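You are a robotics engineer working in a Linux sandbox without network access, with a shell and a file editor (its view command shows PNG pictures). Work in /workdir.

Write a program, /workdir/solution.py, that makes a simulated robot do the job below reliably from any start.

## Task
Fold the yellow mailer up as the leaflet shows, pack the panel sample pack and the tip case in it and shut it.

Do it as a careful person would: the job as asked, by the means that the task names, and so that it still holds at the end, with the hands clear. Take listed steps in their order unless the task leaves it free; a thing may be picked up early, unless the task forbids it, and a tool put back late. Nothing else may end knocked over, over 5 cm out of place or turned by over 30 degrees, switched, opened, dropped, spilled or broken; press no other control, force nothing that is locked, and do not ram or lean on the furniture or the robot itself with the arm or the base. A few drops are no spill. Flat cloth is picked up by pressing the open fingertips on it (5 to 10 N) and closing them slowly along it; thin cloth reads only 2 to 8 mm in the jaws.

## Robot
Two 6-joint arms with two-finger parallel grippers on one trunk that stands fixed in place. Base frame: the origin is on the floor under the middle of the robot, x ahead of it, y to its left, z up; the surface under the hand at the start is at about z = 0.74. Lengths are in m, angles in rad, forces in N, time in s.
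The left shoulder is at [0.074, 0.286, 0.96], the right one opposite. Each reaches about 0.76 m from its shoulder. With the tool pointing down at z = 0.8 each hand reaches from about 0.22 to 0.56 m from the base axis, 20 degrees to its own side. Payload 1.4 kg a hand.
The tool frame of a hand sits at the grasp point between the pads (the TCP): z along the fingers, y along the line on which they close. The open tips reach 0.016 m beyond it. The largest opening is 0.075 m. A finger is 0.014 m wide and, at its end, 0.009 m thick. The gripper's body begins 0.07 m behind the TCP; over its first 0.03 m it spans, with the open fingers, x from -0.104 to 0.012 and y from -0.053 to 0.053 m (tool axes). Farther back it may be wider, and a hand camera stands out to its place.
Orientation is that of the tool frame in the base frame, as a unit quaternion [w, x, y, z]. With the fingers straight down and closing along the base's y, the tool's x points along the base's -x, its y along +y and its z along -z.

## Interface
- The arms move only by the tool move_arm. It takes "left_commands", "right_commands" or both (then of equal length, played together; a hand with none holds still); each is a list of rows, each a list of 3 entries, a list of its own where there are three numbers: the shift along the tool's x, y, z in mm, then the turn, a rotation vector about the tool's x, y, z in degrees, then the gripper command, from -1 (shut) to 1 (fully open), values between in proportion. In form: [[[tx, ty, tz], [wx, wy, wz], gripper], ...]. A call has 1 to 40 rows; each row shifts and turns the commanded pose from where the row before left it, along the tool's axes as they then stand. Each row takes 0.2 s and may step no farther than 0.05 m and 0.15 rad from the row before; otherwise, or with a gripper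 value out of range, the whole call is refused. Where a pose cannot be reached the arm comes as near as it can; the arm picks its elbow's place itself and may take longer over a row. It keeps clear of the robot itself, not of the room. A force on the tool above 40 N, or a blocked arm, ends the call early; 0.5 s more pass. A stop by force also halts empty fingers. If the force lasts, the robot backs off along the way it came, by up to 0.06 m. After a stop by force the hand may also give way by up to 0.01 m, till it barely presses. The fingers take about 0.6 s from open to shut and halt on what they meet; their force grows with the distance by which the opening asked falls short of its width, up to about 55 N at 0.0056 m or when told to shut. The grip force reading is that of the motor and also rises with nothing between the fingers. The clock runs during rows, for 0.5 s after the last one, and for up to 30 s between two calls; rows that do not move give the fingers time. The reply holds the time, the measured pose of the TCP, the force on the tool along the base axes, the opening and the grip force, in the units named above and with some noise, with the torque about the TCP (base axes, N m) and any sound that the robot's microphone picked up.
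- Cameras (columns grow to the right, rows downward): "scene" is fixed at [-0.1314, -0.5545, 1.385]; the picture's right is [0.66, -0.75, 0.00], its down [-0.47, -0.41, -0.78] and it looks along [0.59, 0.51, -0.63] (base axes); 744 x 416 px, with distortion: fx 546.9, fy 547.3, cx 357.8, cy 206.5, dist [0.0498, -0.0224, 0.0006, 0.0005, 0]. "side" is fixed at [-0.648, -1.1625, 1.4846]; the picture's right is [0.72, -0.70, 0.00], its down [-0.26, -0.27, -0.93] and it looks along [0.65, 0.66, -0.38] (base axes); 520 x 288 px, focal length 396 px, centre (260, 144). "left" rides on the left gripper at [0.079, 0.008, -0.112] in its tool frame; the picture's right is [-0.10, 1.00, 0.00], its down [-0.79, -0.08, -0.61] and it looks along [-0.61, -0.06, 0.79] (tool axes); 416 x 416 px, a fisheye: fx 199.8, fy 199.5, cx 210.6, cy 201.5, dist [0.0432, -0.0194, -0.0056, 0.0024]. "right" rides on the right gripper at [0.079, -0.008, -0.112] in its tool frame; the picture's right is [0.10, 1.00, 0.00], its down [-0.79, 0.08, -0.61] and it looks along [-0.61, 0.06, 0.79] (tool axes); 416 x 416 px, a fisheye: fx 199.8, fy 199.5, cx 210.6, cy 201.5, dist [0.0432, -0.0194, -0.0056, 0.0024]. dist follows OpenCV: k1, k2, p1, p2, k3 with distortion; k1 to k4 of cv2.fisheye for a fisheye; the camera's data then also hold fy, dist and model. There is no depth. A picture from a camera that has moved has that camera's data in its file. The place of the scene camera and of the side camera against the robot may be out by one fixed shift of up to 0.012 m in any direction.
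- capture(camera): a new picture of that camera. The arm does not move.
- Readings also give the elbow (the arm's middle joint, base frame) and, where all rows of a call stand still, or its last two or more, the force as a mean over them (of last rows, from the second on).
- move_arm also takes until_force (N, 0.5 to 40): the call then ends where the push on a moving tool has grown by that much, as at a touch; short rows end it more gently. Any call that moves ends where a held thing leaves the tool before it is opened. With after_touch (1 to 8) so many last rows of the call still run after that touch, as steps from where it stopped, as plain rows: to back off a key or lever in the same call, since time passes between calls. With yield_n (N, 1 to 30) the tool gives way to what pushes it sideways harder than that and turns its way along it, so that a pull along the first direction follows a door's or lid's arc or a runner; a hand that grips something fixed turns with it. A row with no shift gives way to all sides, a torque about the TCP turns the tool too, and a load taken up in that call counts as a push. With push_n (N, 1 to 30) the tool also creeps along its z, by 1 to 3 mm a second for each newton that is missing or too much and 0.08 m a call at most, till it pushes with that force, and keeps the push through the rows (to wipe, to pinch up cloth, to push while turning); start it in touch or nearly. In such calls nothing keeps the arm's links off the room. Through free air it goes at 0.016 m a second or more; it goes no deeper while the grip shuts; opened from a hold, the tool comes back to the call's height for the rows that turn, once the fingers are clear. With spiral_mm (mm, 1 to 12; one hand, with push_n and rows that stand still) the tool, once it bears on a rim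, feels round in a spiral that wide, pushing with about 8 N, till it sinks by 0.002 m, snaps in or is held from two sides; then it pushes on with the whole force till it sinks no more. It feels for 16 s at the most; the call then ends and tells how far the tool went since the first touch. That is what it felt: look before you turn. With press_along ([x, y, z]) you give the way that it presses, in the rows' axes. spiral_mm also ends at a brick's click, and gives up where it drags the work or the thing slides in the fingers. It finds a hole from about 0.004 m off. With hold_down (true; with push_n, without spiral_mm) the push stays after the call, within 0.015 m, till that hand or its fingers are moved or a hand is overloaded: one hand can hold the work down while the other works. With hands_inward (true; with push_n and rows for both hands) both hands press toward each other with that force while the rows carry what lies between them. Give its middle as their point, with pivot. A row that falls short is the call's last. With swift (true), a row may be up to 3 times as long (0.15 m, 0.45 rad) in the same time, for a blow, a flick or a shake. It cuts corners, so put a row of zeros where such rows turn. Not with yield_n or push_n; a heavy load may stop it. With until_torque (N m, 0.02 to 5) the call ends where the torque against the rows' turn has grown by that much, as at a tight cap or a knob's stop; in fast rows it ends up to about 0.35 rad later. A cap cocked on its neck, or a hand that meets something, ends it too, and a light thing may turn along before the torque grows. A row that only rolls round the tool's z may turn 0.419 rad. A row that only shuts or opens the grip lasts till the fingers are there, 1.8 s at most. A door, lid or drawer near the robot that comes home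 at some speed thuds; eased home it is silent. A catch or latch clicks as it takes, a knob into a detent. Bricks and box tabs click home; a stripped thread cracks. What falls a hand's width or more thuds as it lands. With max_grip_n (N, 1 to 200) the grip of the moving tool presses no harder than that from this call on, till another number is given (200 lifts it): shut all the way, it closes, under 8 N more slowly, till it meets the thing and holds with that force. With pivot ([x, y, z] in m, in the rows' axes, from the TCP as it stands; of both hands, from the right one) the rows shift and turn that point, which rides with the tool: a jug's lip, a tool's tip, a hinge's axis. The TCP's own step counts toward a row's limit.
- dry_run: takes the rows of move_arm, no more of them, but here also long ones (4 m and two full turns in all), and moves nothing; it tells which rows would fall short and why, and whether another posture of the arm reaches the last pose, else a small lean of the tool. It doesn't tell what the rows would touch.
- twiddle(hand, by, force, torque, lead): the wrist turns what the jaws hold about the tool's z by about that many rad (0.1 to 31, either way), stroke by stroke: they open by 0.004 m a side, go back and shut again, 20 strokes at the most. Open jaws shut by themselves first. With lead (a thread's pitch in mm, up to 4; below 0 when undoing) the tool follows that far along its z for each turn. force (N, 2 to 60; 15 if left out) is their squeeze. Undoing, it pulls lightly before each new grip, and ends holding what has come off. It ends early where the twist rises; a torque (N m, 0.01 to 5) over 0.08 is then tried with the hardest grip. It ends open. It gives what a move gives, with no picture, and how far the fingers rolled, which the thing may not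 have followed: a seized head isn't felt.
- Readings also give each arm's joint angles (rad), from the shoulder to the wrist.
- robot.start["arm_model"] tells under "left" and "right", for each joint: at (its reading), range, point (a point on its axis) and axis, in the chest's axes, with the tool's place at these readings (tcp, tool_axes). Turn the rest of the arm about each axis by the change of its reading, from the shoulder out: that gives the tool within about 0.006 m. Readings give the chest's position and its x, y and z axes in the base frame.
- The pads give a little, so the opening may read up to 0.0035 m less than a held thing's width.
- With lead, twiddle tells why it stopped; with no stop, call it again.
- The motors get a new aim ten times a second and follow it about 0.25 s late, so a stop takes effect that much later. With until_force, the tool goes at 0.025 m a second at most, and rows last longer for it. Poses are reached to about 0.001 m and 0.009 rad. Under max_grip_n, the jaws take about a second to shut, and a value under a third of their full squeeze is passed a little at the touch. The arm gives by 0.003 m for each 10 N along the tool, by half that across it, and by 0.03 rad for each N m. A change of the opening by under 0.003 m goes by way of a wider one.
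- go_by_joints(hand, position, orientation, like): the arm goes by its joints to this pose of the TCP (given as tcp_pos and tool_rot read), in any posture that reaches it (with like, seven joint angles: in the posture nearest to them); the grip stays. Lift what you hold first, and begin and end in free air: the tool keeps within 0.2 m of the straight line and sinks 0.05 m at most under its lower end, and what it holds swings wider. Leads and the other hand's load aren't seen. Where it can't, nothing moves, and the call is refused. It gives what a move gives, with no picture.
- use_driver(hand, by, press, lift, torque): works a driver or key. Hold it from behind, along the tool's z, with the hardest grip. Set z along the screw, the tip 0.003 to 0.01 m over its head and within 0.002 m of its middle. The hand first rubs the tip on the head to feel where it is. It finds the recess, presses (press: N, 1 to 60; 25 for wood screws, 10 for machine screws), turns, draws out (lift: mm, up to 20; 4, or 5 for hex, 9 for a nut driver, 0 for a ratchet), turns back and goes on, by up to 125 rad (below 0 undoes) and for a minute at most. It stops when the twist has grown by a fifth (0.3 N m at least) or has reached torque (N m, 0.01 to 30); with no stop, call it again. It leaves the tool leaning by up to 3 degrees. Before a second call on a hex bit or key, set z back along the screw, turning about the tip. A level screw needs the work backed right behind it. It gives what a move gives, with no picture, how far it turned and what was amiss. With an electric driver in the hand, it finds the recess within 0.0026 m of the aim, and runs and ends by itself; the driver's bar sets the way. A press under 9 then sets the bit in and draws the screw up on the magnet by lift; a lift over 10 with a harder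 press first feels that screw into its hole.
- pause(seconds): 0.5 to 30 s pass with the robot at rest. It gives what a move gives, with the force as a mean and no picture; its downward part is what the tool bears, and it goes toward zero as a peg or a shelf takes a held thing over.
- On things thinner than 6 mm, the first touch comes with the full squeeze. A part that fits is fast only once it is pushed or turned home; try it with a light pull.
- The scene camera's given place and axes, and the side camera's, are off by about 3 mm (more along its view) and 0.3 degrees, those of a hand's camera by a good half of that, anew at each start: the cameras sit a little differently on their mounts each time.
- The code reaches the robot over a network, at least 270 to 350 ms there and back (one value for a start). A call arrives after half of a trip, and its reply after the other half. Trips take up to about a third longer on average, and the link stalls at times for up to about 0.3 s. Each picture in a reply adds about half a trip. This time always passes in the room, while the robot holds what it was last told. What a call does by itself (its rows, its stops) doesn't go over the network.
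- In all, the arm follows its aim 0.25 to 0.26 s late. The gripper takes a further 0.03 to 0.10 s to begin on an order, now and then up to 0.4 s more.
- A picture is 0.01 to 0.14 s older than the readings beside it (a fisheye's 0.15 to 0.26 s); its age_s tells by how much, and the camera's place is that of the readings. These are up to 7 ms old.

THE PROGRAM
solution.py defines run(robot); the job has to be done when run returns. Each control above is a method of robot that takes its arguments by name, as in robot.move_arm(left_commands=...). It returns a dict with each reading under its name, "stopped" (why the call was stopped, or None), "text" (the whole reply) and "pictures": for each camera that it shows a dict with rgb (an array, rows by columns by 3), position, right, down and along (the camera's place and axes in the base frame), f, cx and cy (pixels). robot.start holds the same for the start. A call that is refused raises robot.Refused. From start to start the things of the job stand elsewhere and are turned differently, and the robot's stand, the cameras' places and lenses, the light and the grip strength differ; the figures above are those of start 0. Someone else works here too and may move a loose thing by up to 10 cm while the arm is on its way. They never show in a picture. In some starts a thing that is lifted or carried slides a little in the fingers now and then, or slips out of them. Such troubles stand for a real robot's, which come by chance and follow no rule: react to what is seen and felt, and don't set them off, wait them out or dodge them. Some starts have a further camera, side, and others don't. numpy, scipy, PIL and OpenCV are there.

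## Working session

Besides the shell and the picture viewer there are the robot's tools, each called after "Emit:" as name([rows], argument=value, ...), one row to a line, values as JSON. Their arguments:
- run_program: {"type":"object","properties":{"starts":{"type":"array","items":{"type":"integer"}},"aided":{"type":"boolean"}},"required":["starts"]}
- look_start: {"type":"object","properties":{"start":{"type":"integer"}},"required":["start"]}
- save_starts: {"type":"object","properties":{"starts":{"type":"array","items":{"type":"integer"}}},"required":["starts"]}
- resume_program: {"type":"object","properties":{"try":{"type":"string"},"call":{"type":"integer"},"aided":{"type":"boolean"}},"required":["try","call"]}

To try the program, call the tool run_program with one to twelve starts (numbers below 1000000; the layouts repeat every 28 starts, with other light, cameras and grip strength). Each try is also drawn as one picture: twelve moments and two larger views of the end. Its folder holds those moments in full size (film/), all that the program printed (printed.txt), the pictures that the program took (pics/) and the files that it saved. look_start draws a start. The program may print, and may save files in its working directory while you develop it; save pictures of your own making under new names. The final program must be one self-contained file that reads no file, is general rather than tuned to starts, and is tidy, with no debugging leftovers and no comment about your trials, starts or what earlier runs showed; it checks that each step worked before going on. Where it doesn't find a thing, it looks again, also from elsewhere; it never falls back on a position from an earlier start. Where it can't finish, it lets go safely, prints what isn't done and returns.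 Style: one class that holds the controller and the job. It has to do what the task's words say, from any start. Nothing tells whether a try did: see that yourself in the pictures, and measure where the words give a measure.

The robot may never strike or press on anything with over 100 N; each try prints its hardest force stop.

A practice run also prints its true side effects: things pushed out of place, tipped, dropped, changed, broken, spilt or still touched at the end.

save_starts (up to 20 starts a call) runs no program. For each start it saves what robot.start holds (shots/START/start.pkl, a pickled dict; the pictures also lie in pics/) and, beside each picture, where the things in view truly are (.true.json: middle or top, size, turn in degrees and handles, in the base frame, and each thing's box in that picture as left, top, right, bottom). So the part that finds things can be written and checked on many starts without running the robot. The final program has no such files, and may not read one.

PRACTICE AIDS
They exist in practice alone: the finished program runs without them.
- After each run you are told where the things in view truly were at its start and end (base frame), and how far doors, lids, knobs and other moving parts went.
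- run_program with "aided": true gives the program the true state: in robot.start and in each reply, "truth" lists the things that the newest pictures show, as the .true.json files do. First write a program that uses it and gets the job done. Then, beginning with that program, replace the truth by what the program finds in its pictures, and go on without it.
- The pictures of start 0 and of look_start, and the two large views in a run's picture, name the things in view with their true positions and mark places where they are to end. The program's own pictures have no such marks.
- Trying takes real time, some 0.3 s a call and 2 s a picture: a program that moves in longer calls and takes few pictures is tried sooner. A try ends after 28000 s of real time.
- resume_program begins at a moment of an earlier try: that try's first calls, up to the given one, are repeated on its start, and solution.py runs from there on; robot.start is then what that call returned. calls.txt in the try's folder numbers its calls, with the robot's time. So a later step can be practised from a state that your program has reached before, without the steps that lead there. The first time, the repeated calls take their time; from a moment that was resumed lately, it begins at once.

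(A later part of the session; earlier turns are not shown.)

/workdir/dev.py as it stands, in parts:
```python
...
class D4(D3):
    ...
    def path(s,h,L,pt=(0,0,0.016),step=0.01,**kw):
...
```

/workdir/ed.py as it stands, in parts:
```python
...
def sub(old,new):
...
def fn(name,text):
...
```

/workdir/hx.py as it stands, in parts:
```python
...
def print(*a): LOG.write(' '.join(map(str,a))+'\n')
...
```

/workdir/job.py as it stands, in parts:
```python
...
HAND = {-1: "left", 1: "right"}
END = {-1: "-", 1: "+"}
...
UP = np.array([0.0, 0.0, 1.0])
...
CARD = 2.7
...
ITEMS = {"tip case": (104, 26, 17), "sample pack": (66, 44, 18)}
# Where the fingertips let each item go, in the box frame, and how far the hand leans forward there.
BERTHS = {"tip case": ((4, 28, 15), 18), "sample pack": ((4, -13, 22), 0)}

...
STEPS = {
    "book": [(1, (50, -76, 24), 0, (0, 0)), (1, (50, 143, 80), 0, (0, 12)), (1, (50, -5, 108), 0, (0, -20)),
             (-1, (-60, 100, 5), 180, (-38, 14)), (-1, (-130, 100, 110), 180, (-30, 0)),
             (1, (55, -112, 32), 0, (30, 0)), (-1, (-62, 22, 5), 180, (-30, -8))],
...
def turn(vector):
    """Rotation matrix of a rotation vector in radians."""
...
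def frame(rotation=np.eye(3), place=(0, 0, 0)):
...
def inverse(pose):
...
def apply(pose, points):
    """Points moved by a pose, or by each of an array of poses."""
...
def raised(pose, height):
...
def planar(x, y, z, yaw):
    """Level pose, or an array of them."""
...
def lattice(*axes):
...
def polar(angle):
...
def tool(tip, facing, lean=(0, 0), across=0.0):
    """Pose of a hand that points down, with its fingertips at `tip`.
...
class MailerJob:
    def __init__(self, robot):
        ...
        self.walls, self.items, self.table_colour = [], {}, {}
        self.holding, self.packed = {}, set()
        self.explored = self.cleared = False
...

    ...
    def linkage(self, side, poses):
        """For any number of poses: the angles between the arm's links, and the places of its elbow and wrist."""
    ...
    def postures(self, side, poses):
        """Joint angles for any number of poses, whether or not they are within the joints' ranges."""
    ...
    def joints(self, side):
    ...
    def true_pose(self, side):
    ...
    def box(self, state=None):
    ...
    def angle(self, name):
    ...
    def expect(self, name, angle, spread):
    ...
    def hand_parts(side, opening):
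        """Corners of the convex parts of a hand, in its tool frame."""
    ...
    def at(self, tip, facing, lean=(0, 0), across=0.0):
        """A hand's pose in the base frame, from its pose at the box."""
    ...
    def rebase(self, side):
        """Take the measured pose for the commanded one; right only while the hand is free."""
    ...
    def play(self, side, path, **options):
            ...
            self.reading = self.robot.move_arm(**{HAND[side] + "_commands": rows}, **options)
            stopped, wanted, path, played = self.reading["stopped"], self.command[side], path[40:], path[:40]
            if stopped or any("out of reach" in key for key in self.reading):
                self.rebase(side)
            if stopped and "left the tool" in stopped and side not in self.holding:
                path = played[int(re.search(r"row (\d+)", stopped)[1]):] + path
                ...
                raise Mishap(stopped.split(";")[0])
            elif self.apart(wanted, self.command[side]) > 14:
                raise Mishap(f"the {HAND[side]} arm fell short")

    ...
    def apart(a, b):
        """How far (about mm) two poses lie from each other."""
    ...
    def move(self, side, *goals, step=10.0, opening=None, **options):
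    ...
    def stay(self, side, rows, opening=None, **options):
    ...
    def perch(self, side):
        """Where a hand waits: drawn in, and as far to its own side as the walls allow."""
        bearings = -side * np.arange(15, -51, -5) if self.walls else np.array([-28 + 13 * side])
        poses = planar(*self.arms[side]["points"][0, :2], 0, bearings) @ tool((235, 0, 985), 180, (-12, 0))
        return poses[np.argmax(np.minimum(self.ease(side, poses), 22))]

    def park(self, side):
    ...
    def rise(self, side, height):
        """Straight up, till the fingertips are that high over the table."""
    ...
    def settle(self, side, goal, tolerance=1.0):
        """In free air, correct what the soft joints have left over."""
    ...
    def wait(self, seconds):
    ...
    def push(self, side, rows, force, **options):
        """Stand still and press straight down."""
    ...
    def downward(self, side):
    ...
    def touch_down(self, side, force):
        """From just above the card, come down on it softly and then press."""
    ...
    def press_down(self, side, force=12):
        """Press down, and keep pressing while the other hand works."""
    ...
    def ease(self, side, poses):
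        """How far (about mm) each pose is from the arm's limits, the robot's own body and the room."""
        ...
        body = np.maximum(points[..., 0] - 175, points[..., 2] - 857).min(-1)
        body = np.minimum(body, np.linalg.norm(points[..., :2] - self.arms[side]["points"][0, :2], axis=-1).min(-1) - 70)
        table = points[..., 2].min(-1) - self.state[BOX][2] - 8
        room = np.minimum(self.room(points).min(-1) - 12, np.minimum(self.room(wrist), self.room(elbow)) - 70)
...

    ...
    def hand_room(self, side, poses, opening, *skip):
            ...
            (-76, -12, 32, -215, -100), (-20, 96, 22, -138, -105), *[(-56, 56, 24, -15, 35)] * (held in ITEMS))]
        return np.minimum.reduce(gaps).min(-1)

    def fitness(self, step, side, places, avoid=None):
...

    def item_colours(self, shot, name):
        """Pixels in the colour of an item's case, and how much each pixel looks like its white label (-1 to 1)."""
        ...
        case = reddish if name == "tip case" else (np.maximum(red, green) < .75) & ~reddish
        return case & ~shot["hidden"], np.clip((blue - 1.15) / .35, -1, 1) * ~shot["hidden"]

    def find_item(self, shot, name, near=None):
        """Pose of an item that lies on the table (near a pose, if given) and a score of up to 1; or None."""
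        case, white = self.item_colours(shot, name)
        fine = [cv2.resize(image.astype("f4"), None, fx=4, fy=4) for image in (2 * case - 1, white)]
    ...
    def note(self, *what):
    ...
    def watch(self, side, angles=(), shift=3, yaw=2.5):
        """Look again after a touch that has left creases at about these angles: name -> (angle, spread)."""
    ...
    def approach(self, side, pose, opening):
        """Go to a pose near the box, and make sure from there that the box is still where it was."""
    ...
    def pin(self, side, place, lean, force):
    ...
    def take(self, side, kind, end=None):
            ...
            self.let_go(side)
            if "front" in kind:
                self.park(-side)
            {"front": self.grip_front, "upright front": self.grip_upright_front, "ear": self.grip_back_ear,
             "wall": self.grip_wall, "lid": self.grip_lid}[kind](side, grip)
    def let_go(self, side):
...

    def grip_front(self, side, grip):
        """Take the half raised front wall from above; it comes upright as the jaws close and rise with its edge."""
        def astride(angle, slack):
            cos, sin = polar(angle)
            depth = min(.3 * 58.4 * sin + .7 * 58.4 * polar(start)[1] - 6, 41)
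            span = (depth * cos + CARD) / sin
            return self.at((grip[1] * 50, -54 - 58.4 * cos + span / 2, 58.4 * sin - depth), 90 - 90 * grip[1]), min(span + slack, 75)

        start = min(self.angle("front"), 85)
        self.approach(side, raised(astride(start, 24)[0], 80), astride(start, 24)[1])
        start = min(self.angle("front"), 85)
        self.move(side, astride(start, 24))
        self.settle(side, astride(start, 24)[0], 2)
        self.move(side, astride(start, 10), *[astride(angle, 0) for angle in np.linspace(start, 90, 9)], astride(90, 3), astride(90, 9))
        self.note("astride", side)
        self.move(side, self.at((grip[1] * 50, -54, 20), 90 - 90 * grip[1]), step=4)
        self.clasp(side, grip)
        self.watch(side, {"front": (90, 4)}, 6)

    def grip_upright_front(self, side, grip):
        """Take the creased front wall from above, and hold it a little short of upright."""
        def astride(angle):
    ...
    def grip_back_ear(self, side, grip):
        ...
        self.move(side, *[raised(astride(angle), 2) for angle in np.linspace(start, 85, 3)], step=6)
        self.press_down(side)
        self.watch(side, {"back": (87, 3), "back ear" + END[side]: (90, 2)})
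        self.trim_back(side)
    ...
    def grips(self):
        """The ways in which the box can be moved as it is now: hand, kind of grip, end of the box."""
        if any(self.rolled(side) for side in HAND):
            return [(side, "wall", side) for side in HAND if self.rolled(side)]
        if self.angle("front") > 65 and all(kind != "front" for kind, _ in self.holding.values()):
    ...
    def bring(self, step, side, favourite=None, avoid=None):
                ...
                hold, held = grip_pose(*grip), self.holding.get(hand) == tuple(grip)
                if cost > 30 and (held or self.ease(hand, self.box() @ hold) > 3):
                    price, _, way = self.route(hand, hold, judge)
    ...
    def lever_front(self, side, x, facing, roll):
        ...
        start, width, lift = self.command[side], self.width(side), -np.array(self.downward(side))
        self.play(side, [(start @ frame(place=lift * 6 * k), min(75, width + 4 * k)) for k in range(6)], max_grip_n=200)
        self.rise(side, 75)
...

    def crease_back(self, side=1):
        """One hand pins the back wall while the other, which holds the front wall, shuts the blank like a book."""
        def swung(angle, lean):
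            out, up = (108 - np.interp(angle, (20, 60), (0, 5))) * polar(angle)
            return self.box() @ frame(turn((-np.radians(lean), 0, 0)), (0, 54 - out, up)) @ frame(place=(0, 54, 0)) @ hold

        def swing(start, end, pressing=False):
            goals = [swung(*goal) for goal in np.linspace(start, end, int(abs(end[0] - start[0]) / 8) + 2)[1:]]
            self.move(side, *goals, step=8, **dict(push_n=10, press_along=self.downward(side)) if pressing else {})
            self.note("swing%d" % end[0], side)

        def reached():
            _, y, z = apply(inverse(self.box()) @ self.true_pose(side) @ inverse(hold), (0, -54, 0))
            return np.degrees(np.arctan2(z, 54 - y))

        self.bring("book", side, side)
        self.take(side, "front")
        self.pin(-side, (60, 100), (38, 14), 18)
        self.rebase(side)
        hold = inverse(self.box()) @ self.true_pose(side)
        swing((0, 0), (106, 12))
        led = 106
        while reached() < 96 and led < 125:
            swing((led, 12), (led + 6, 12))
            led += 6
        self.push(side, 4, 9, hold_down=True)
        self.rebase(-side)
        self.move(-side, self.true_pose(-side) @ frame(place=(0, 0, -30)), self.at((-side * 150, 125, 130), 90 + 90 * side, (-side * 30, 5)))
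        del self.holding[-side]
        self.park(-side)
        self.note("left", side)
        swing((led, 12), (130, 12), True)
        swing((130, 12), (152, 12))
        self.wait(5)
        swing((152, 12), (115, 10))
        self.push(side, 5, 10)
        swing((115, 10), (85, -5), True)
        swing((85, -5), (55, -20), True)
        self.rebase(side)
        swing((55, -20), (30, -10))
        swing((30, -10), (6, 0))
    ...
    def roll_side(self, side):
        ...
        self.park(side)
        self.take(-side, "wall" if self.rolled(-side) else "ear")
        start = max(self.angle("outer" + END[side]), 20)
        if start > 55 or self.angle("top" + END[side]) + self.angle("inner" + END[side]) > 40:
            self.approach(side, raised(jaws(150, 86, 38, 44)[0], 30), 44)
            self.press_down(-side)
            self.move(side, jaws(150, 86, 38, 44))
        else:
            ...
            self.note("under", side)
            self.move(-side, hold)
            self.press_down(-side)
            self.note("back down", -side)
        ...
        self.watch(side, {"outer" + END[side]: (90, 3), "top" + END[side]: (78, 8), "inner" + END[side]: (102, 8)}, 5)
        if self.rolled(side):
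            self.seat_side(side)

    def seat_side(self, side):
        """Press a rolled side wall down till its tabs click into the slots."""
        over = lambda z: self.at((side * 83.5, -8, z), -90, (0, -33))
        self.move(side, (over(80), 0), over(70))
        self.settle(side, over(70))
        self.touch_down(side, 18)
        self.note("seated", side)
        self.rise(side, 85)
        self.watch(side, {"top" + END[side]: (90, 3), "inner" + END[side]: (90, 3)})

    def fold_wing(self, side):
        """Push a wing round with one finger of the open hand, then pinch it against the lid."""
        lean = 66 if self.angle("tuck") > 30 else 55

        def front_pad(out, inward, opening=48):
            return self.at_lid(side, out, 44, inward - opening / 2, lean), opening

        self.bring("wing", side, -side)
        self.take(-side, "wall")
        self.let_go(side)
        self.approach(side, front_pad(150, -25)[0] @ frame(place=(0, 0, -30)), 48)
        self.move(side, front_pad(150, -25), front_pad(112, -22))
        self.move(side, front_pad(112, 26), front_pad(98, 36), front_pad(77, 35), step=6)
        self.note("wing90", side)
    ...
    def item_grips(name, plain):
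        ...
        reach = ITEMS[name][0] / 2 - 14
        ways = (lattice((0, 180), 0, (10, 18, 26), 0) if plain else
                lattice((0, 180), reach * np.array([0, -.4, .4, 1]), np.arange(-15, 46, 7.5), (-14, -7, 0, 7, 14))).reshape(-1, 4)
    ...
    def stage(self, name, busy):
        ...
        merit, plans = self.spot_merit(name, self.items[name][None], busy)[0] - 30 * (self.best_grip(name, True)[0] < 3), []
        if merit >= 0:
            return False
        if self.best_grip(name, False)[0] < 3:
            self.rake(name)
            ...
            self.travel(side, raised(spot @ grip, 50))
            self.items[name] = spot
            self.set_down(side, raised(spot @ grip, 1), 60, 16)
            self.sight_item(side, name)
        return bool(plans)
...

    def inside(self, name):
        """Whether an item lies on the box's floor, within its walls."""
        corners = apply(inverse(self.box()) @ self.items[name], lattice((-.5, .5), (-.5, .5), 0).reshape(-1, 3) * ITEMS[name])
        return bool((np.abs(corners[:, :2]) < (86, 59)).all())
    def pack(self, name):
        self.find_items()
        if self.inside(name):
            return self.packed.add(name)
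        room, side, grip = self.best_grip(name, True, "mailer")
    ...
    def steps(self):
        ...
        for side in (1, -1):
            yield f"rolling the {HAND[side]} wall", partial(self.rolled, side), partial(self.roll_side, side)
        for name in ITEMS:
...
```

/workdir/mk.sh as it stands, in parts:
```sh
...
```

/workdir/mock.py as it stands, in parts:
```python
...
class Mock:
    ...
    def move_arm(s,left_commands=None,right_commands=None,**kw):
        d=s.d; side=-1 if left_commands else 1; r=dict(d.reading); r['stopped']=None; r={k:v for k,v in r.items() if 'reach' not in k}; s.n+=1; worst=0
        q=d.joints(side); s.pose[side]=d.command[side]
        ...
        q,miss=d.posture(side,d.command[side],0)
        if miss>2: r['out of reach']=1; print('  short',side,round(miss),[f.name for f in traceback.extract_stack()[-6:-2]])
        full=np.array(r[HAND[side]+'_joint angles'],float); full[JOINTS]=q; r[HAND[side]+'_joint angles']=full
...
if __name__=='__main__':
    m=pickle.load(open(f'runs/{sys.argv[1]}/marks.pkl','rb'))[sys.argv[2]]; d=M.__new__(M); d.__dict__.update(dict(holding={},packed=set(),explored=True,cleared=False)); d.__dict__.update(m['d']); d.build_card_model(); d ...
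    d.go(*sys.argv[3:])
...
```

View /workdir/runs/082_start3/film.png

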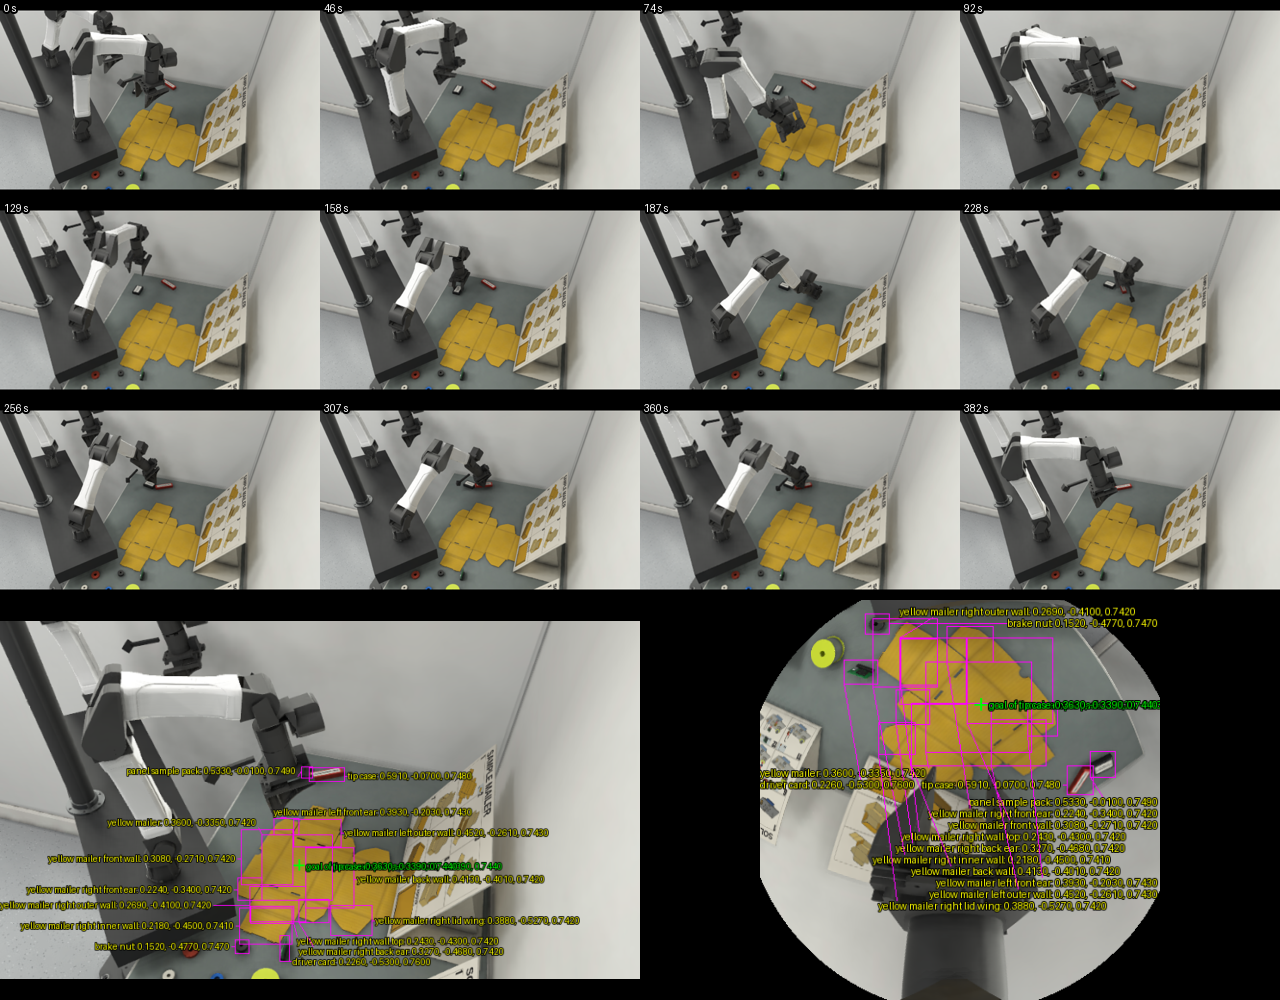

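```bash
cd /workdir; python3 - <<'E'
import pickle,glob
o={}
for f in sorted(glob.glob('runs/0[78]*/marks.pkl')):
    try: M=pickle.load(open(f,'rb'))
    except: continue
    ks=[k for k in M if 'support' in M[k]['d']]
    if ks: o.setdefault(f.split('/')[1][:3],[]).append(f.split('/')[1][9:]+':'+ks[0])
for k,v in o.items(): print(k,v)
E
sed -n '165,240p' src/e_plan.py; cat src/b_kin.py | sed -n '1,200p' | grep -n "def \|\"\"\"" 
```

```text
077 ['19:survey', '2:survey', '23:survey']
079 ['0:fm', '19:fm', '24:fm']
080 ['24:fm']
081 ['0:fm', '19:fm', '24:fm']
082 ['0:fm', '19:fm', '2:fm', '23:fm', '24:fm', '3:fm']

        def score(places):
            poses = inverse(camera) @ planar(*places.T)
            sample = lambda image, points: self.lookup(image, 4 * self.project(shot, apply(poses, points)) + 1.5)
            crisp = sum(sample(fine[1], border - gap * outward) - sample(fine[1], border + gap * outward) for gap in (1.5, 3.5))
            flanks = (rim + UP) * size / 2
            facing = (apply(poses, flanks) * (apply(poses, flanks + outward) - apply(poses, flanks))).sum(-1) < 0
            coloured = (sample(fine[0], flanks) * facing).sum(1) / np.maximum(facing.sum(1), 1)
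            return .8 * crisp.mean(1) / 4 + .2 * coloured

        cells = lattice(np.arange(150, 900, 7), np.arange(-600, 600, 7), table).reshape(-1, 3)
        cells = cells[(self.mapped(self.support, cells) > -20) & (camera[2, 3] - table > .35 * np.linalg.norm(cells - camera[:3, 3], axis=1))]
        if near is not None:
            cells = cells[np.linalg.norm(cells - near[:3, 3], axis=1) < 150]
        likely = ndimage.binary_dilation(case, iterations=30) & (cv2.blur(white, (3, 3)) > 0)
        cells = cells[self.lookup(likely, self.project(shot, apply(inverse(camera), cells + UP * size[2])))]
        if len(cells) == 0:
            return None
        places = (np.c_[cells, 0 * cells[:, 0]][:, None] + lattice(0, 0, 0, np.arange(0, 180, 12)).reshape(-1, 4)).reshape(-1, 4)
        place, best = self.refine(score, places, np.array([7.0, 7, 0, 12]))
        return (planar(*place), best) if best > .5 else None

    @staticmethod
    def viewpoints():
        return [(side, tool((x, y - 250 * (side > 0), 985), facing, 5 * polar(facing))) for side in HAND
                for x, y, facing in ((310, 70, 130), (335, 10, 205), (380, -60, 165))[::-side]]

    def survey(self):
        """Look over the table from high up, find the blank, and map what is around it."""
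        shots = []
        for side, pose in self.viewpoints():
            self.park(-side)
            self.travel(side, pose, 75)
            shots.append(self.snap(side))
        self.state[BOX] = 400, -50, TABLE_GUESS, 0
        found = [self.search(shot, 340, 180) for shot in shots]
        order = np.argsort([-score for _, score in found])
        if found[order[0]][1] < .3:
            raise Mishap("the mailer is not in sight")
        self.state = found[order[0]][0]
        for index in order:
            self.fit(shots[index], self.search(shots[index], 75, 10)[0])
        self.map_table(shots)
        return shots

    def note_items(self, shots):
        for name in set(ITEMS) - set(self.items) - self.packed:
            found = [sight for sight in (self.find_item(shot, name) for shot in shots) if sight]
            if found:
                self.items[name] = max(found, key=lambda sight: sight[1])[0]

    def calibrate(self):
        """Look at the blank from many sides and heights, to learn how each arm truly stands."""
        shots = []
        for side in (1, -1):
            self.park(-side)
            shoulder = self.arms[side]["points"][0]
            for swing, lean, height, aside in ((0, (0, 0), 160, 0), (-80, (0, 0), 110, 0), (80, (0, 0), 110, 0), (70, (0, 25), 80, 40),
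                                               (0, (25, 0), 80, 40), (-70, (0, -25), 80, -40), (-90, (35, 0), 70, 0)):
                middle = apply(self.box(), (0, 40, height))
                bearing = np.degrees(np.arctan2(*(shoulder - middle)[1::-1]))
                shifts = lattice(np.arange(-100, 201, 20), np.arange(-100, 101, 20), 0).reshape(-1, 3)
                poses = planar(*middle, bearing) @ planar(*shifts.T, 0) @ tool((0, aside, 0), swing, lean)
                eases = self.ease(side, poses)
                best = np.argmax(4 * np.minimum(eases, 25) - np.linalg.norm(shifts, axis=1))
                if eases[best] > 10:
                    self.travel(side, poses[best])
                    shots.append(self.snap(side))
                    self.fit(shots[-1], self.search(shots[-1], 25, 0)[0])
            self.rise(side, 200)
        return shots
4:    def read_arm(self, model):
12:    def linkage(self, side, poses):
13:        """For any number of poses: the angles between the arm's links, and the places of its elbow and wrist."""
35:    def postures(self, side, poses):
36:        """Joint angles for any number of poses, whether or not they are within the joints' ranges."""
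44:    def joints(self, side):
47:    def chain(self, side, joints):
48:        """Pose of the TCP, and the points and axes of the joints."""
57:    def forward(self, side, joints):
60:    def solve(self, side, goal, joints, margin=0.03):
61:        """Joint angles nearest to a pose, and by how much (about mm) they miss it."""
75:    def weight_torques(self, side, joints):
85:    def arm_errors(self, side, joints, torques, state):
86:        """By how much the joints truly stand beyond their readings, and how the arm's foot is displaced."""
92:    def corrected(self, side, joints, torques, state):
96:    def true_pose(self, side):
100:    def box(self, state=None):
103:    def where(self, side, across=0.0):
104:        """Place of the fingertips in the box frame."""
```

```bash
cd /workdir; export OPENBLAS_NUM_THREADS=1; python3 ed.py linkage hand_parts; python3 - <<'E'
from mv import *
d=load('runs/082_start2','ct2')
print(d.walls, d.arms[-1]['range'].round(2).tolist(), d.arms[-1]['points'][0])
for s in HAND:
    P=d.perch(s); print(s,P[:3,3],d.linkage(s,P)[1:],d.ease(s,P),d.joints(s).round(2))
r,side,g=d.best_grip('sample pack',False,hands=[1]); P=raised(d.items['sample pack']@g@frame(place=(0,0,-50)),20); print(P.round(2),d.linkage(1,P)[1:])
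for rr in (120,150,180,210,235):
  for z in (930,985,1040):
    print(rr,z,[int(max(d.ease(-1,planar(*d.arms[-1]['points'][0,:2],0,np.arange(15,-71,-5))@tool((rr,0,z),180,(l,0))))) for l in (10,0,-12,-25,-40)])
E
```

```text
    def linkage(self, side, poses):
        """For any number of poses: the angles between the arm's links, and the places of its elbow and wrist."""
        arm = self.arms[side]
        foot, shoulder, elbow, knuckle, cross, flange = arm["points"]
        wrist = flange + arm["axes"][5] * ((cross - flange) @ arm["axes"][5])
        upper, fore, last = (np.linalg.norm(v) for v in (elbow - shoulder, knuckle - elbow, wrist - knuckle))
        wrist = poses[..., :3, :3] @ apply(inverse(arm["hand"]), wrist) + poses[..., :3, 3]
        bearing = np.arctan2(wrist[..., 1] - foot[1], wrist[..., 0] - foot[0])
        out = np.stack([np.cos(bearing), np.sin(bearing), 0 * bearing], -1)
        left, pointing = np.cross(UP, out), poses[..., :3, 2]
        pitch = np.arctan2((pointing * out).sum(-1), -pointing[..., 2]) - np.pi / 2
        shoulder = foot + out * np.linalg.norm((shoulder - foot)[:2]) + UP * (shoulder - foot)[2]
        far = ((wrist - shoulder) * out).sum(-1) - last * np.cos(pitch)
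        high = (wrist - shoulder)[..., 2] - last * np.sin(pitch)
        span = np.hypot(far, high)
        bend = np.arccos(np.clip((span ** 2 - upper ** 2 - fore ** 2) / (2 * upper * fore), -1, 1))
        rise = np.arctan2(high, far) + np.arctan2(fore * np.sin(bend), upper + fore * np.cos(bend))
        back = np.cross(left, pointing)
        roll = np.arctan2(-(poses[..., :3, 1] * back).sum(-1), (poses[..., :3, 0] * back).sum(-1))
        angles = [bearing, rise, bend, pitch - rise + bend, np.arcsin((pointing * left).sum(-1)), roll]
        elbow = shoulder + upper * (out * np.cos(rise)[..., None] + UP * np.sin(rise)[..., None])
        return np.stack(angles, -1), elbow, wrist
    def hand_parts(side, opening):
        """Corners of the convex parts of a hand, in its tool frame."""
        def slabs(*levels):
            return np.array([(x, y, z) for xs, ys, z in levels for x in xs for y in ys], float)
        parts = []
        for sign in (1, -1):
            near, mid, far = (sign * (opening / 2 + np.array([0, t])) for t in (5, 17, 23))
            parts.append(slabs(((-7, 6), near, TIP), ((-45, 10), mid, -35)))
            parts.append(slabs(((-45, 10), mid, -35), ((-85, 12), far, -68)))
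        parts.append(slabs(((-104, 12), (-53, 53), -70), ((-104, 12), (-53, 53), -100)))
        parts.append(slabs(((-76, -12), (-32, 32), -100), ((-76, -12), (-32, 32), -215)))
        lens = (-8 * side - 14, -8 * side + 14)
        parts.append(slabs(((-20, 96), lens, -105), ((-20, 96), lens, -138)))
        return parts
[(array([ 0., -1.]), np.float64(750.3942536166593)), (array([ 0.9, -0.4]), np.float64(784.604719612198)), (array([0.7, 0.7]), np.float64(407.9747937764034))] [[-2.58, 3.02], [-1.54, 2.06], [0.03, 3.05], [-1.54, 1.54], [0.03, 3.11], [-2.06, 2.06]] [ 59.4 300.1 918.5]
-1 [ 249.2  167.2 1000.7] (array([  38. ,  315.1, 1219.3]), array([ 256.1,  162.4, 1172.5])) 30.159640313641052 [ 0.6 -0.2  1.9  1.1  1.5  0. ]
1 [ 283.2 -359.9 1000.7] (array([  34. , -293.1, 1219.3]), array([ 291.3, -362.1, 1172.4])) 30.16499774450289 [-0.3 -0.2  1.9  1.2  1.6 -0. ]
[[ -0.1  -1.    0.  316.7]
 [ -1.    0.1   0.  -28.8]
 [  0.    0.   -1.  834.7]
 [  0.    0.    0.    1. ]] (array([ 172.5, -164.1, 1171.8]), array([ 321.6,   14.9, 1000.9]))
120 930 [-23, -45, -63, -50, -38]
120 985 [-23, -45, -63, -50, -38]
120 1040 [-33, -45, -63, -50, -38]
150 930 [6, -15, -45, -63, -63]
150 985 [-6, -15, -45, -63, -63]
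150 1040 [-31, -19, -45, -63, -63]
180 930 [20, 14, -15, -41, -60]
180 985 [-5, 7, -15, -41, -60]
180 1040 [-30, -17, -15, -41, -60]
210 930 [19, 34, 14, -11, -32]
210 985 [-5, 9, 14, -11, -32]
210 1040 [-31, -15, 3, -11, -32]
235 930 [17, 34, 39, 13, -7]
235 985 [-7, 9, 30, 13, -7]
235 1040 [-33, -16, 5, 13, -7]
```

```bash
cd /workdir; export OPENBLAS_NUM_THREADS=1; python3 - <<'E'
from mv import *
d=load('runs/082_start2','ct2')
for rr,z,l in ((235,985,-12),(190,1050,-30),(200,1080,-35),(190,1080,-40),(200,1100,-42),(180,1060,-35)):
    P=planar(*d.arms[-1]['points'][0,:2],0,-40)@tool((rr,0,z),180,(l,0)); a,e,w=d.linkage(-1,P); f=d.arms[-1]['points'][0]
    pts=apply(P,np.vstack(d.hand_parts(-1,75))); r=(pts[:,:2]-f[:2])@polar(-40)
    print(rr,z,l,np.round(d.postures(-1,P),2).tolist(),'elbow r,z',round((e-f)[:2]@polar(-40)),round(e[2]),'wrist',round((w-f)[:2]@polar(-40)),round(w[2]),'hand r',r.min().round(),r.max().round(), pts[r.argmin(),2].round())
E
python3 mont.py 082_start0 522 527 546 551 >/dev/null; ls runs/082_start0/pics | grep -v scene | grep png | awk -F_ '$1>500 && $1<560' | tr '\n' ' '
```

```text
235 985 -12 [0.7, -0.18, 1.89, 1.22, 1.57, -0.0] elbow r,z -26 1219 wrist 240 1172 hand r 109.0 319.0 1116.0
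190 1050 -30 [0.7, -0.58, 1.92, 1.28, 1.57, -0.0] elbow r,z -125 1180 wrist 137 1230 hand r 30.0 237.0 1135.0
200 1080 -35 [0.7, -0.58, 1.83, 1.28, 1.57, -0.0] elbow r,z -124 1181 wrist 131 1255 hand r 33.0 236.0 1151.0
190 1080 -40 [0.7, -0.7, 1.91, 1.23, 1.57, -0.0] elbow r,z -149 1162 wrist 107 1248 hand r 17.0 214.0 1136.0
200 1100 -42 [0.7, -0.65, 1.82, 1.24, 1.57, -0.0] elbow r,z -141 1169 wrist 111 1265 hand r 26.0 220.0 1150.0
180 1060 -35 [0.7, -0.68, 1.95, 1.27, 1.57, -0.0] elbow r,z -147 1164 wrist 111 1235 hand r 13.0 216.0 1131.0
509_right.png 520_right.png 522_right.png 524_right.png 528_left.png 531_right.png 539_right.png 549_right.png 551_right.png 554_left.png 558_right.png 
```

```bash
cd /workdir; python3 - <<'E'
import cv2,numpy as np
T=[cv2.imread(f'runs/082_start0/pics/{n}_right.png') for n in (520,524,531,549)]
cv2.imwrite('v/m.png',np.hstack(T))
E
```

```text
(no output)
```

View /workdir/v/m.png

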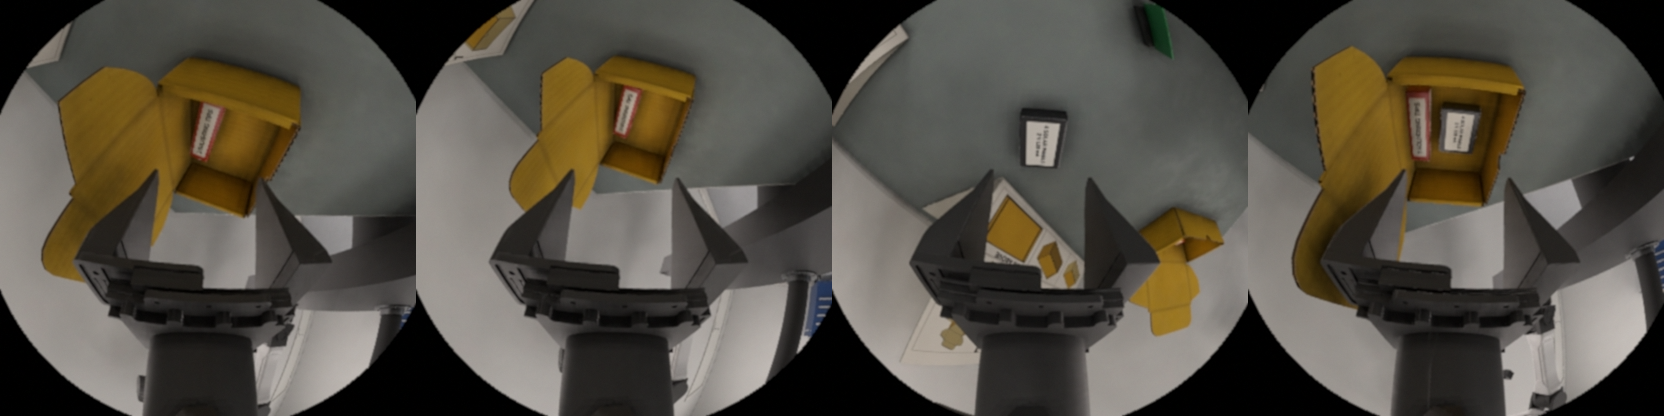

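```bash
cd /workdir
python3 - <<'E'
from ed import *
sub('''    "book": [(1, (50, -76, 24), 0, (0, 0)), (1, (50, 143, 80), 0, (0, 12)), (1, (50, -5, 108), 0, (0, -20)),
             (-1, (-60, 100, 5), 180, (-38, 14)), (-1, (-130, 100, 110), 180, (-30, 0)),''','''    "book": [(1, (50, -76, 24), 0, (0, 0)), (1, (50, 143, 80), 0, (0, 12)), (1, (50, 40, 130), 0, (0, -32)),
             (1, (50, -5, 108), 0, (0, -20)), (-1, (-60, 100, 5), 180, (-38, 14)), (-1, (-130, 100, 110), 180, (-30, 0)),''')
sub('''        self.holding, self.packed = {}, set()''','''        self.holding, self.packed, self.locked, self.moves, self.clicks = {}, set(), set(), dict.fromkeys(ITEMS, 0), 0''')
sub('''            if stopped or any("out of reach" in key for key in self.reading):
                self.rebase(side)
''','''            self.clicks += self.reading["text"].count("click")
            short = re.findall(r"short by ([\\d.]+) m and ([\\d.]+) rad", self.reading["text"])
            if stopped or short:
                self.rebase(side)
''')
sub('''            elif self.apart(wanted, self.command[side]) > 14:''','''            elif any(float(way) > .013 or float(angle) > .13 for way, angle in short):''')
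sub('''stopped, wanted, path, played = self.reading["stopped"], self.command[side], path[40:], path[:40]''','''stopped, path, played = self.reading["stopped"], path[40:], path[:40]''')
sub('''tool((235, 0, 985), 180, (-12, 0))''','''tool((190, 0, 1050), 180, (-30, 0))''')
sub('''        body = np.minimum(body, np.linalg.norm(points[..., :2] - self.arms[side]["points"][0, :2], axis=-1).min(-1) - 70)
''','''        foot = np.linalg.norm(points[..., :2] - self.arms[side]["points"][0, :2], axis=-1)
        body = np.minimum(body, np.maximum(foot - 70, points[..., 2] - 1080).min(-1))
''')
sub('''        return np.minimum.reduce(gaps).min(-1)
''','''        return np.minimum(np.minimum.reduce(gaps).min(-1), self.arm_room(side, poses))

    def arm_room(self, side, poses):
        """Least distance from an arm at each of the poses to the other arm, both taken as rows of balls."""
        def balls(side, poses):
            _, elbow, wrist = self.linkage(side, poses)
            knuckle = wrist + 70 * poses[..., :3, 2] @ turn(np.zeros(3)) * 0 + 45 * UP
            hand = apply(poses, [(-44, 0, -150), (-75, 0, -90), (-20, 0, -90), (70, 0, -120)])
            return np.concatenate([np.linspace(elbow, knuckle, 5, axis=-2), wrist[..., None, :], hand], -2)

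        between = balls(side, poses)[..., None, :] - balls(-side, self.true_pose(-side))
        return np.linalg.norm(between, axis=-1).min((-1, -2)) - 95
''')
sub('''            knuckle = wrist + 70 * poses[..., :3, 2] @ turn(np.zeros(3)) * 0 + 45 * UP
''','''            knuckle = wrist - 60 * poses[..., :3, 2]
''')
fn('grip_front','''    def grip_front(self, side, grip):
        """Take the half raised front wall from above; it comes upright as the jaws close and rise with its edge."""
        def astride(angle, slack):
            cos, sin = polar(angle)
            depth = min(58.4 * (polar(start)[1] + max(sin - polar(max(start, 58))[1], 0)) - 6, 40)
            span = (depth * cos + CARD) / sin
            return self.at((grip[1] * 50, -54 - 58.4 * cos + span / 2, 58.4 * sin - depth), 90 - 90 * grip[1]), min(span + slack, 75)

        start = min(self.angle("front"), 85)
        self.approach(side, raised(astride(start, 24)[0], 80), astride(start, 24)[1])
        start = min(self.angle("front"), 85)
        self.move(side, astride(start, 24))
        self.settle(side, astride(start, 24)[0], 2)
        self.move(side, astride(start, 10), astride(start, 2))
        self.move(side, *[astride(angle, -1) for angle in np.linspace(start, 90, 13)], astride(90, 0), astride(90, 0), max_grip_n=12)
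        self.note("astride", side)
        self.stay(side, 2, 9)
        self.move(side, self.at((grip[1] * 50, -54, 20), 90 - 90 * grip[1]), step=4)
        self.clasp(side, grip)
        self.watch(side, {"front": (90, 4)}, 6)
''')
sub('''(start @ frame(place=lift * 6 * k), min(75, width + 4 * k)) for k in range(6)]''','''(start @ frame(place=lift * (8 + 6 * k)), min(75, width + 4 * k)) for k in range(6)]''')
fn('crease_back','''    def crease_back(self, side=1):
        """One hand pins the back wall while the other, which holds the front wall, shuts the blank like a book."""
        def swung(angle, lean, radius):
            out, up = radius * polar(angle)
            return self.box() @ frame(turn((-np.radians(lean), 0, 0)), (0, 54 - out, up)) @ frame(place=(0, 54, 0)) @ hold

        def swing(start, end, **options):
            goals = [swung(*goal) for goal in np.linspace(start, end, int(np.abs(np.subtract(end, start)).max() / 8) + 2)[1:]]
            self.move(side, *goals, step=8, **options)
            self.note("swing%d" % end[0], side)

        def reached():
            """Where the floor's front crease has got to: how far behind the back one, and how high."""
            return apply(inverse(self.box()) @ self.true_pose(side) @ inverse(hold), (0, -54, 0))[1:] - (54, 0)

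        self.bring("book", side, side)
        self.take(side, "front")
        self.pin(-side, (60, 100), (38, 14), 18)
        self.rebase(side)
        hold, pressing = inverse(self.box()) @ self.true_pose(side), lambda: dict(push_n=9, press_along=self.downward(side))
        swing((0, 0, 108), (106, 12, 106))
        led = 106
        while reached()[0] < 8 and led < 125:
            swing((led, 12, 106), (led + 6, 12, 106))
            led += 6
        self.push(side, 3, 7, hold_down=True)
        self.rebase(-side)
        self.move(-side, self.true_pose(-side) @ frame(place=(0, 0, -30)), self.at((-side * 150, 125, 130), 90 + 90 * side, (-side * 30, 5)))
        del self.holding[-side]
        self.park(-side)
        self.note("left", side)
        swing((led, 12, 106), (128, 12, 106), **pressing())
        self.rebase(side)
        for led in (134, 140, 144, 148, 152, 156):
            if reached()[1] > 64:
                swing((led - 1, 12, 108), (led, 12, 108))
        self.wait(6)
        self.move(side, swung(120, 6, 118))
        self.rebase(side)
        swing((120, 6, 118), (92, -32, 112))
        self.push(side, 5, 8)
        swing((92, -32, 108), (55, -22, 108), **pressing())
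        self.rebase(side)
        swing((55, -22, 108), (30, -10, 108))
        swing((30, -10, 108), (6, 0, 108))
        self.expect("back", 68, 8)
        self.expect("front", 82, 6)
        self.placed(side, hold)
        self.bring("front", side, side)
        self.let_go(side)
''')
sub('''                if cost > 30 and (held or self.ease(hand, self.box() @ hold) > 3):''','''                if cost > 30 and (held or self.ease(hand, self.box() @ frame(place=(0, -22 * (grip[0] == "front"), -8)) @ hold) > 0):''')
sub('''            if "front" in kind:
                self.park(-side)''','''            if "front" in kind or -side not in self.holding:
                self.park(-side)''')
sub('''        self.press_down(side)
        self.watch(side, {"back": (87, 3)''','''        self.press_down(side, 6)
        self.watch(side, {"back": (87, 3)''')
sub('''            self.press_down(side)
            self.watch(side, {"back": (87, 2.5)})''','''            self.press_down(side, 6)
            self.watch(side, {"back": (87, 2.5)})''')
sub('''            self.move(-side, hold)
            self.press_down(-side)''','''            self.move(-side, hold)
            self.press_down(-side, 6)''')
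sub('''            self.press_down(-side)
            self.move(side, jaws(150''','''            self.press_down(-side, 6)
            self.move(side, jaws(150''')
sub('''        if self.rolled(side):
            self.seat_side(side)
''','''        if self.rolled(side):
            self.seat_side(side)
''')
sub('''        self.take(-side, "wall" if self.rolled(-side) else "ear")
''','''        self.take(-side, "wall" if -side in self.locked else "ear")
        if self.rolled(side):
            return self.seat_side(side)
        self.clicks = 0
''')
fn('seat_side','''    def seat_side(self, side):
        """Press a rolled side wall down till its tabs click into the slots; if they don't, ease them over and press again."""
        astride = lambda z, opening, x=83.5: (self.at((side * x, -8, z), -90, (0, -33)), opening)
        self.approach(side, astride(90, 0)[0], 0)
        for force in (0, 4, 8, 15):
            if force:
                self.move(side, astride(85, 26), astride(22, 26))
                self.settle(side, astride(22, 26)[0])
                self.move(side, astride(22, 16), astride(21, 0), astride(12, 0), step=1, max_grip_n=force)
                self.note("eased", side)
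                self.move(side, astride(12, 14), astride(14, 22), astride(85, 26), step=8, max_grip_n=200)
                self.rebase(side)
            self.move(side, astride(85, 0), astride(71, 0))
            self.settle(side, astride(71, 0)[0])
            self.touch_down(side, 18)
            self.note("seated", side)
            self.rise(side, 85)
            if self.clicks:
                self.locked.add(side)
                break
            self.watch(side, {"top" + END[side]: (74, 8), "inner" + END[side]: (104, 8)})
        self.watch(side, {"top" + END[side]: (88, 3), "inner" + END[side]: (92, 3)} if side in self.locked else {})
''')
sub('''        if any(self.rolled(side) for side in HAND):
            return [(side, "wall", side) for side in HAND if self.rolled(side)]''','''        if self.locked:
            return [(side, "wall", side) for side in self.locked]''')
sub('''partial(self.rolled, side), partial(self.roll_side, side)''','''partial(self.locked.__contains__, side), partial(self.roll_side, side)''')
sub('''lattice((0, 180), 0, (10, 18, 26), 0)''','''lattice((0, 180), 0, (-6, 2, 10, 18), 0)''')
sub('''    def item_colours(self, shot, name):''','''    def item_colours(self, shot, name, shaded):''')
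sub('''np.clip((blue - 1.15) / .35, -1, 1)''','''np.clip((blue - (.62 if shaded else 1.15)) / .35, -1, 1)''')
sub('''self.item_colours(shot, name)''','''self.item_colours(shot, name, near is not None and self.inside(near, name))''')
sub('''    def inside(self, name):
        """Whether an item lies on the box's floor, within its walls."""
        corners = apply(inverse(self.box()) @ self.items[name],''','''    def inside(self, pose, name):
        """Whether an item at that pose lies on the box's floor, within its walls."""
        corners = apply(inverse(self.box()) @ pose,''')
sub('''        if self.inside(name):
            return''','''        if self.inside(self.items[name], name):
            return''')
sub('''        if self.inside(name):
            self.packed''','''        if self.inside(self.items[name], name):
            self.packed''')
sub('''        if merit >= 0:
            return False
        if self.best_grip(name, False)[0] < 3:''','''        if merit >= 0 or self.moves[name] > 1 and merit > -70:
            return False
        if self.best_grip(name, False)[0] < 3:''')
sub('''            self.items[name] = spot
''','''            self.items[name] = spot
            self.moves[name] += 1
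''')
sub('''"tip case": ((4, 28, 15), 18), "sample pack": ((4, -13, 22), 0)''','''"tip case": ((4, 27, 14), 18), "sample pack": ((4, -14, 16), 0)''')
E
grep -n "item_colours" job.py; python3 - <<'E'
import re
s=open('/workdir/mock.py').read()
s=s.replace("r['stopped']=None;","r['stopped']=None; r['text']='click';").replace("dict(holding={},","dict(locked=set(),moves=dict.fromkeys(ITEMS,0),clicks=0,holding={},").replace("r['out of reach']=1;","r['text']+=' short by %.3f m and 0 rad'%(miss/1000);")
open('/workdir/mock.py','w').write(s)
E
export MALLOC_TRIM_THRESHOLD_=1000000000 MALLOC_MMAP_THRESHOLD_=1000000000 OPENBLAS_NUM_THREADS=1; (python3 mock.py 082_start2 ct > v/l2.txt 2>&1 &  python3 mock.py 082_start23 ct > v/l23.txt 2>&1; wait); cut -c1-150 v/l2.txt; grep -v "carry\|room" v/l23.txt | cut -c1-150; grep -h "out of reach" -r runs/07[89]*/printed.txt | head -2; grep -n "out of reach" hx.py | head -2
```

```text
892:    def item_colours(self, shot, name, shaded):
901:        case, white = self.item_colours(shot, name, near is not None and self.inside(near, name))
fm ct     stage sample pack -105 -> -48 [440.  15.] cpu4
    stage tip case -157 -> -24 [ 590. -210.] cpu5
    stage sample pack -55 -> -17 [470.  15.] cpu6
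    stage tip case -61 -> 8 [ 605. -255.] cpu7
rfw nudge 1
end  fm:0 ct:1
fm ct     stage tip case -151 -> -59 [470.  60.] cpu9
    stage sample pack -80 -> 1 [ 605. -165.] cpu10
    stage tip case -68 -> -0 [ 350. -480.] cpu11
    stage sample pack -38 -> 2 [ 605. -165.] cpu13
    packed [ 4. 27.] cpu43
  short 1 5 ['act', 'pack', 'rise', 'move']
    packed [  4. -14.] cpu46
!! The mailer is folded, packed and shut.
The mailer is folded, packed and shut.
end  fm:0 ct:1 rfw:2 fbw:1 ffw:1 flbe:1 flfe:1 frbe:1 frfe:1 rrw:1 rlw:1 ptc:1 psp:1 frw:1 ftf:1 flw:1 sl:1
26:                    if 'out of reach' in a: print('  SHORT#%d'%s.n,a[:5],str(b)[-110:])
```

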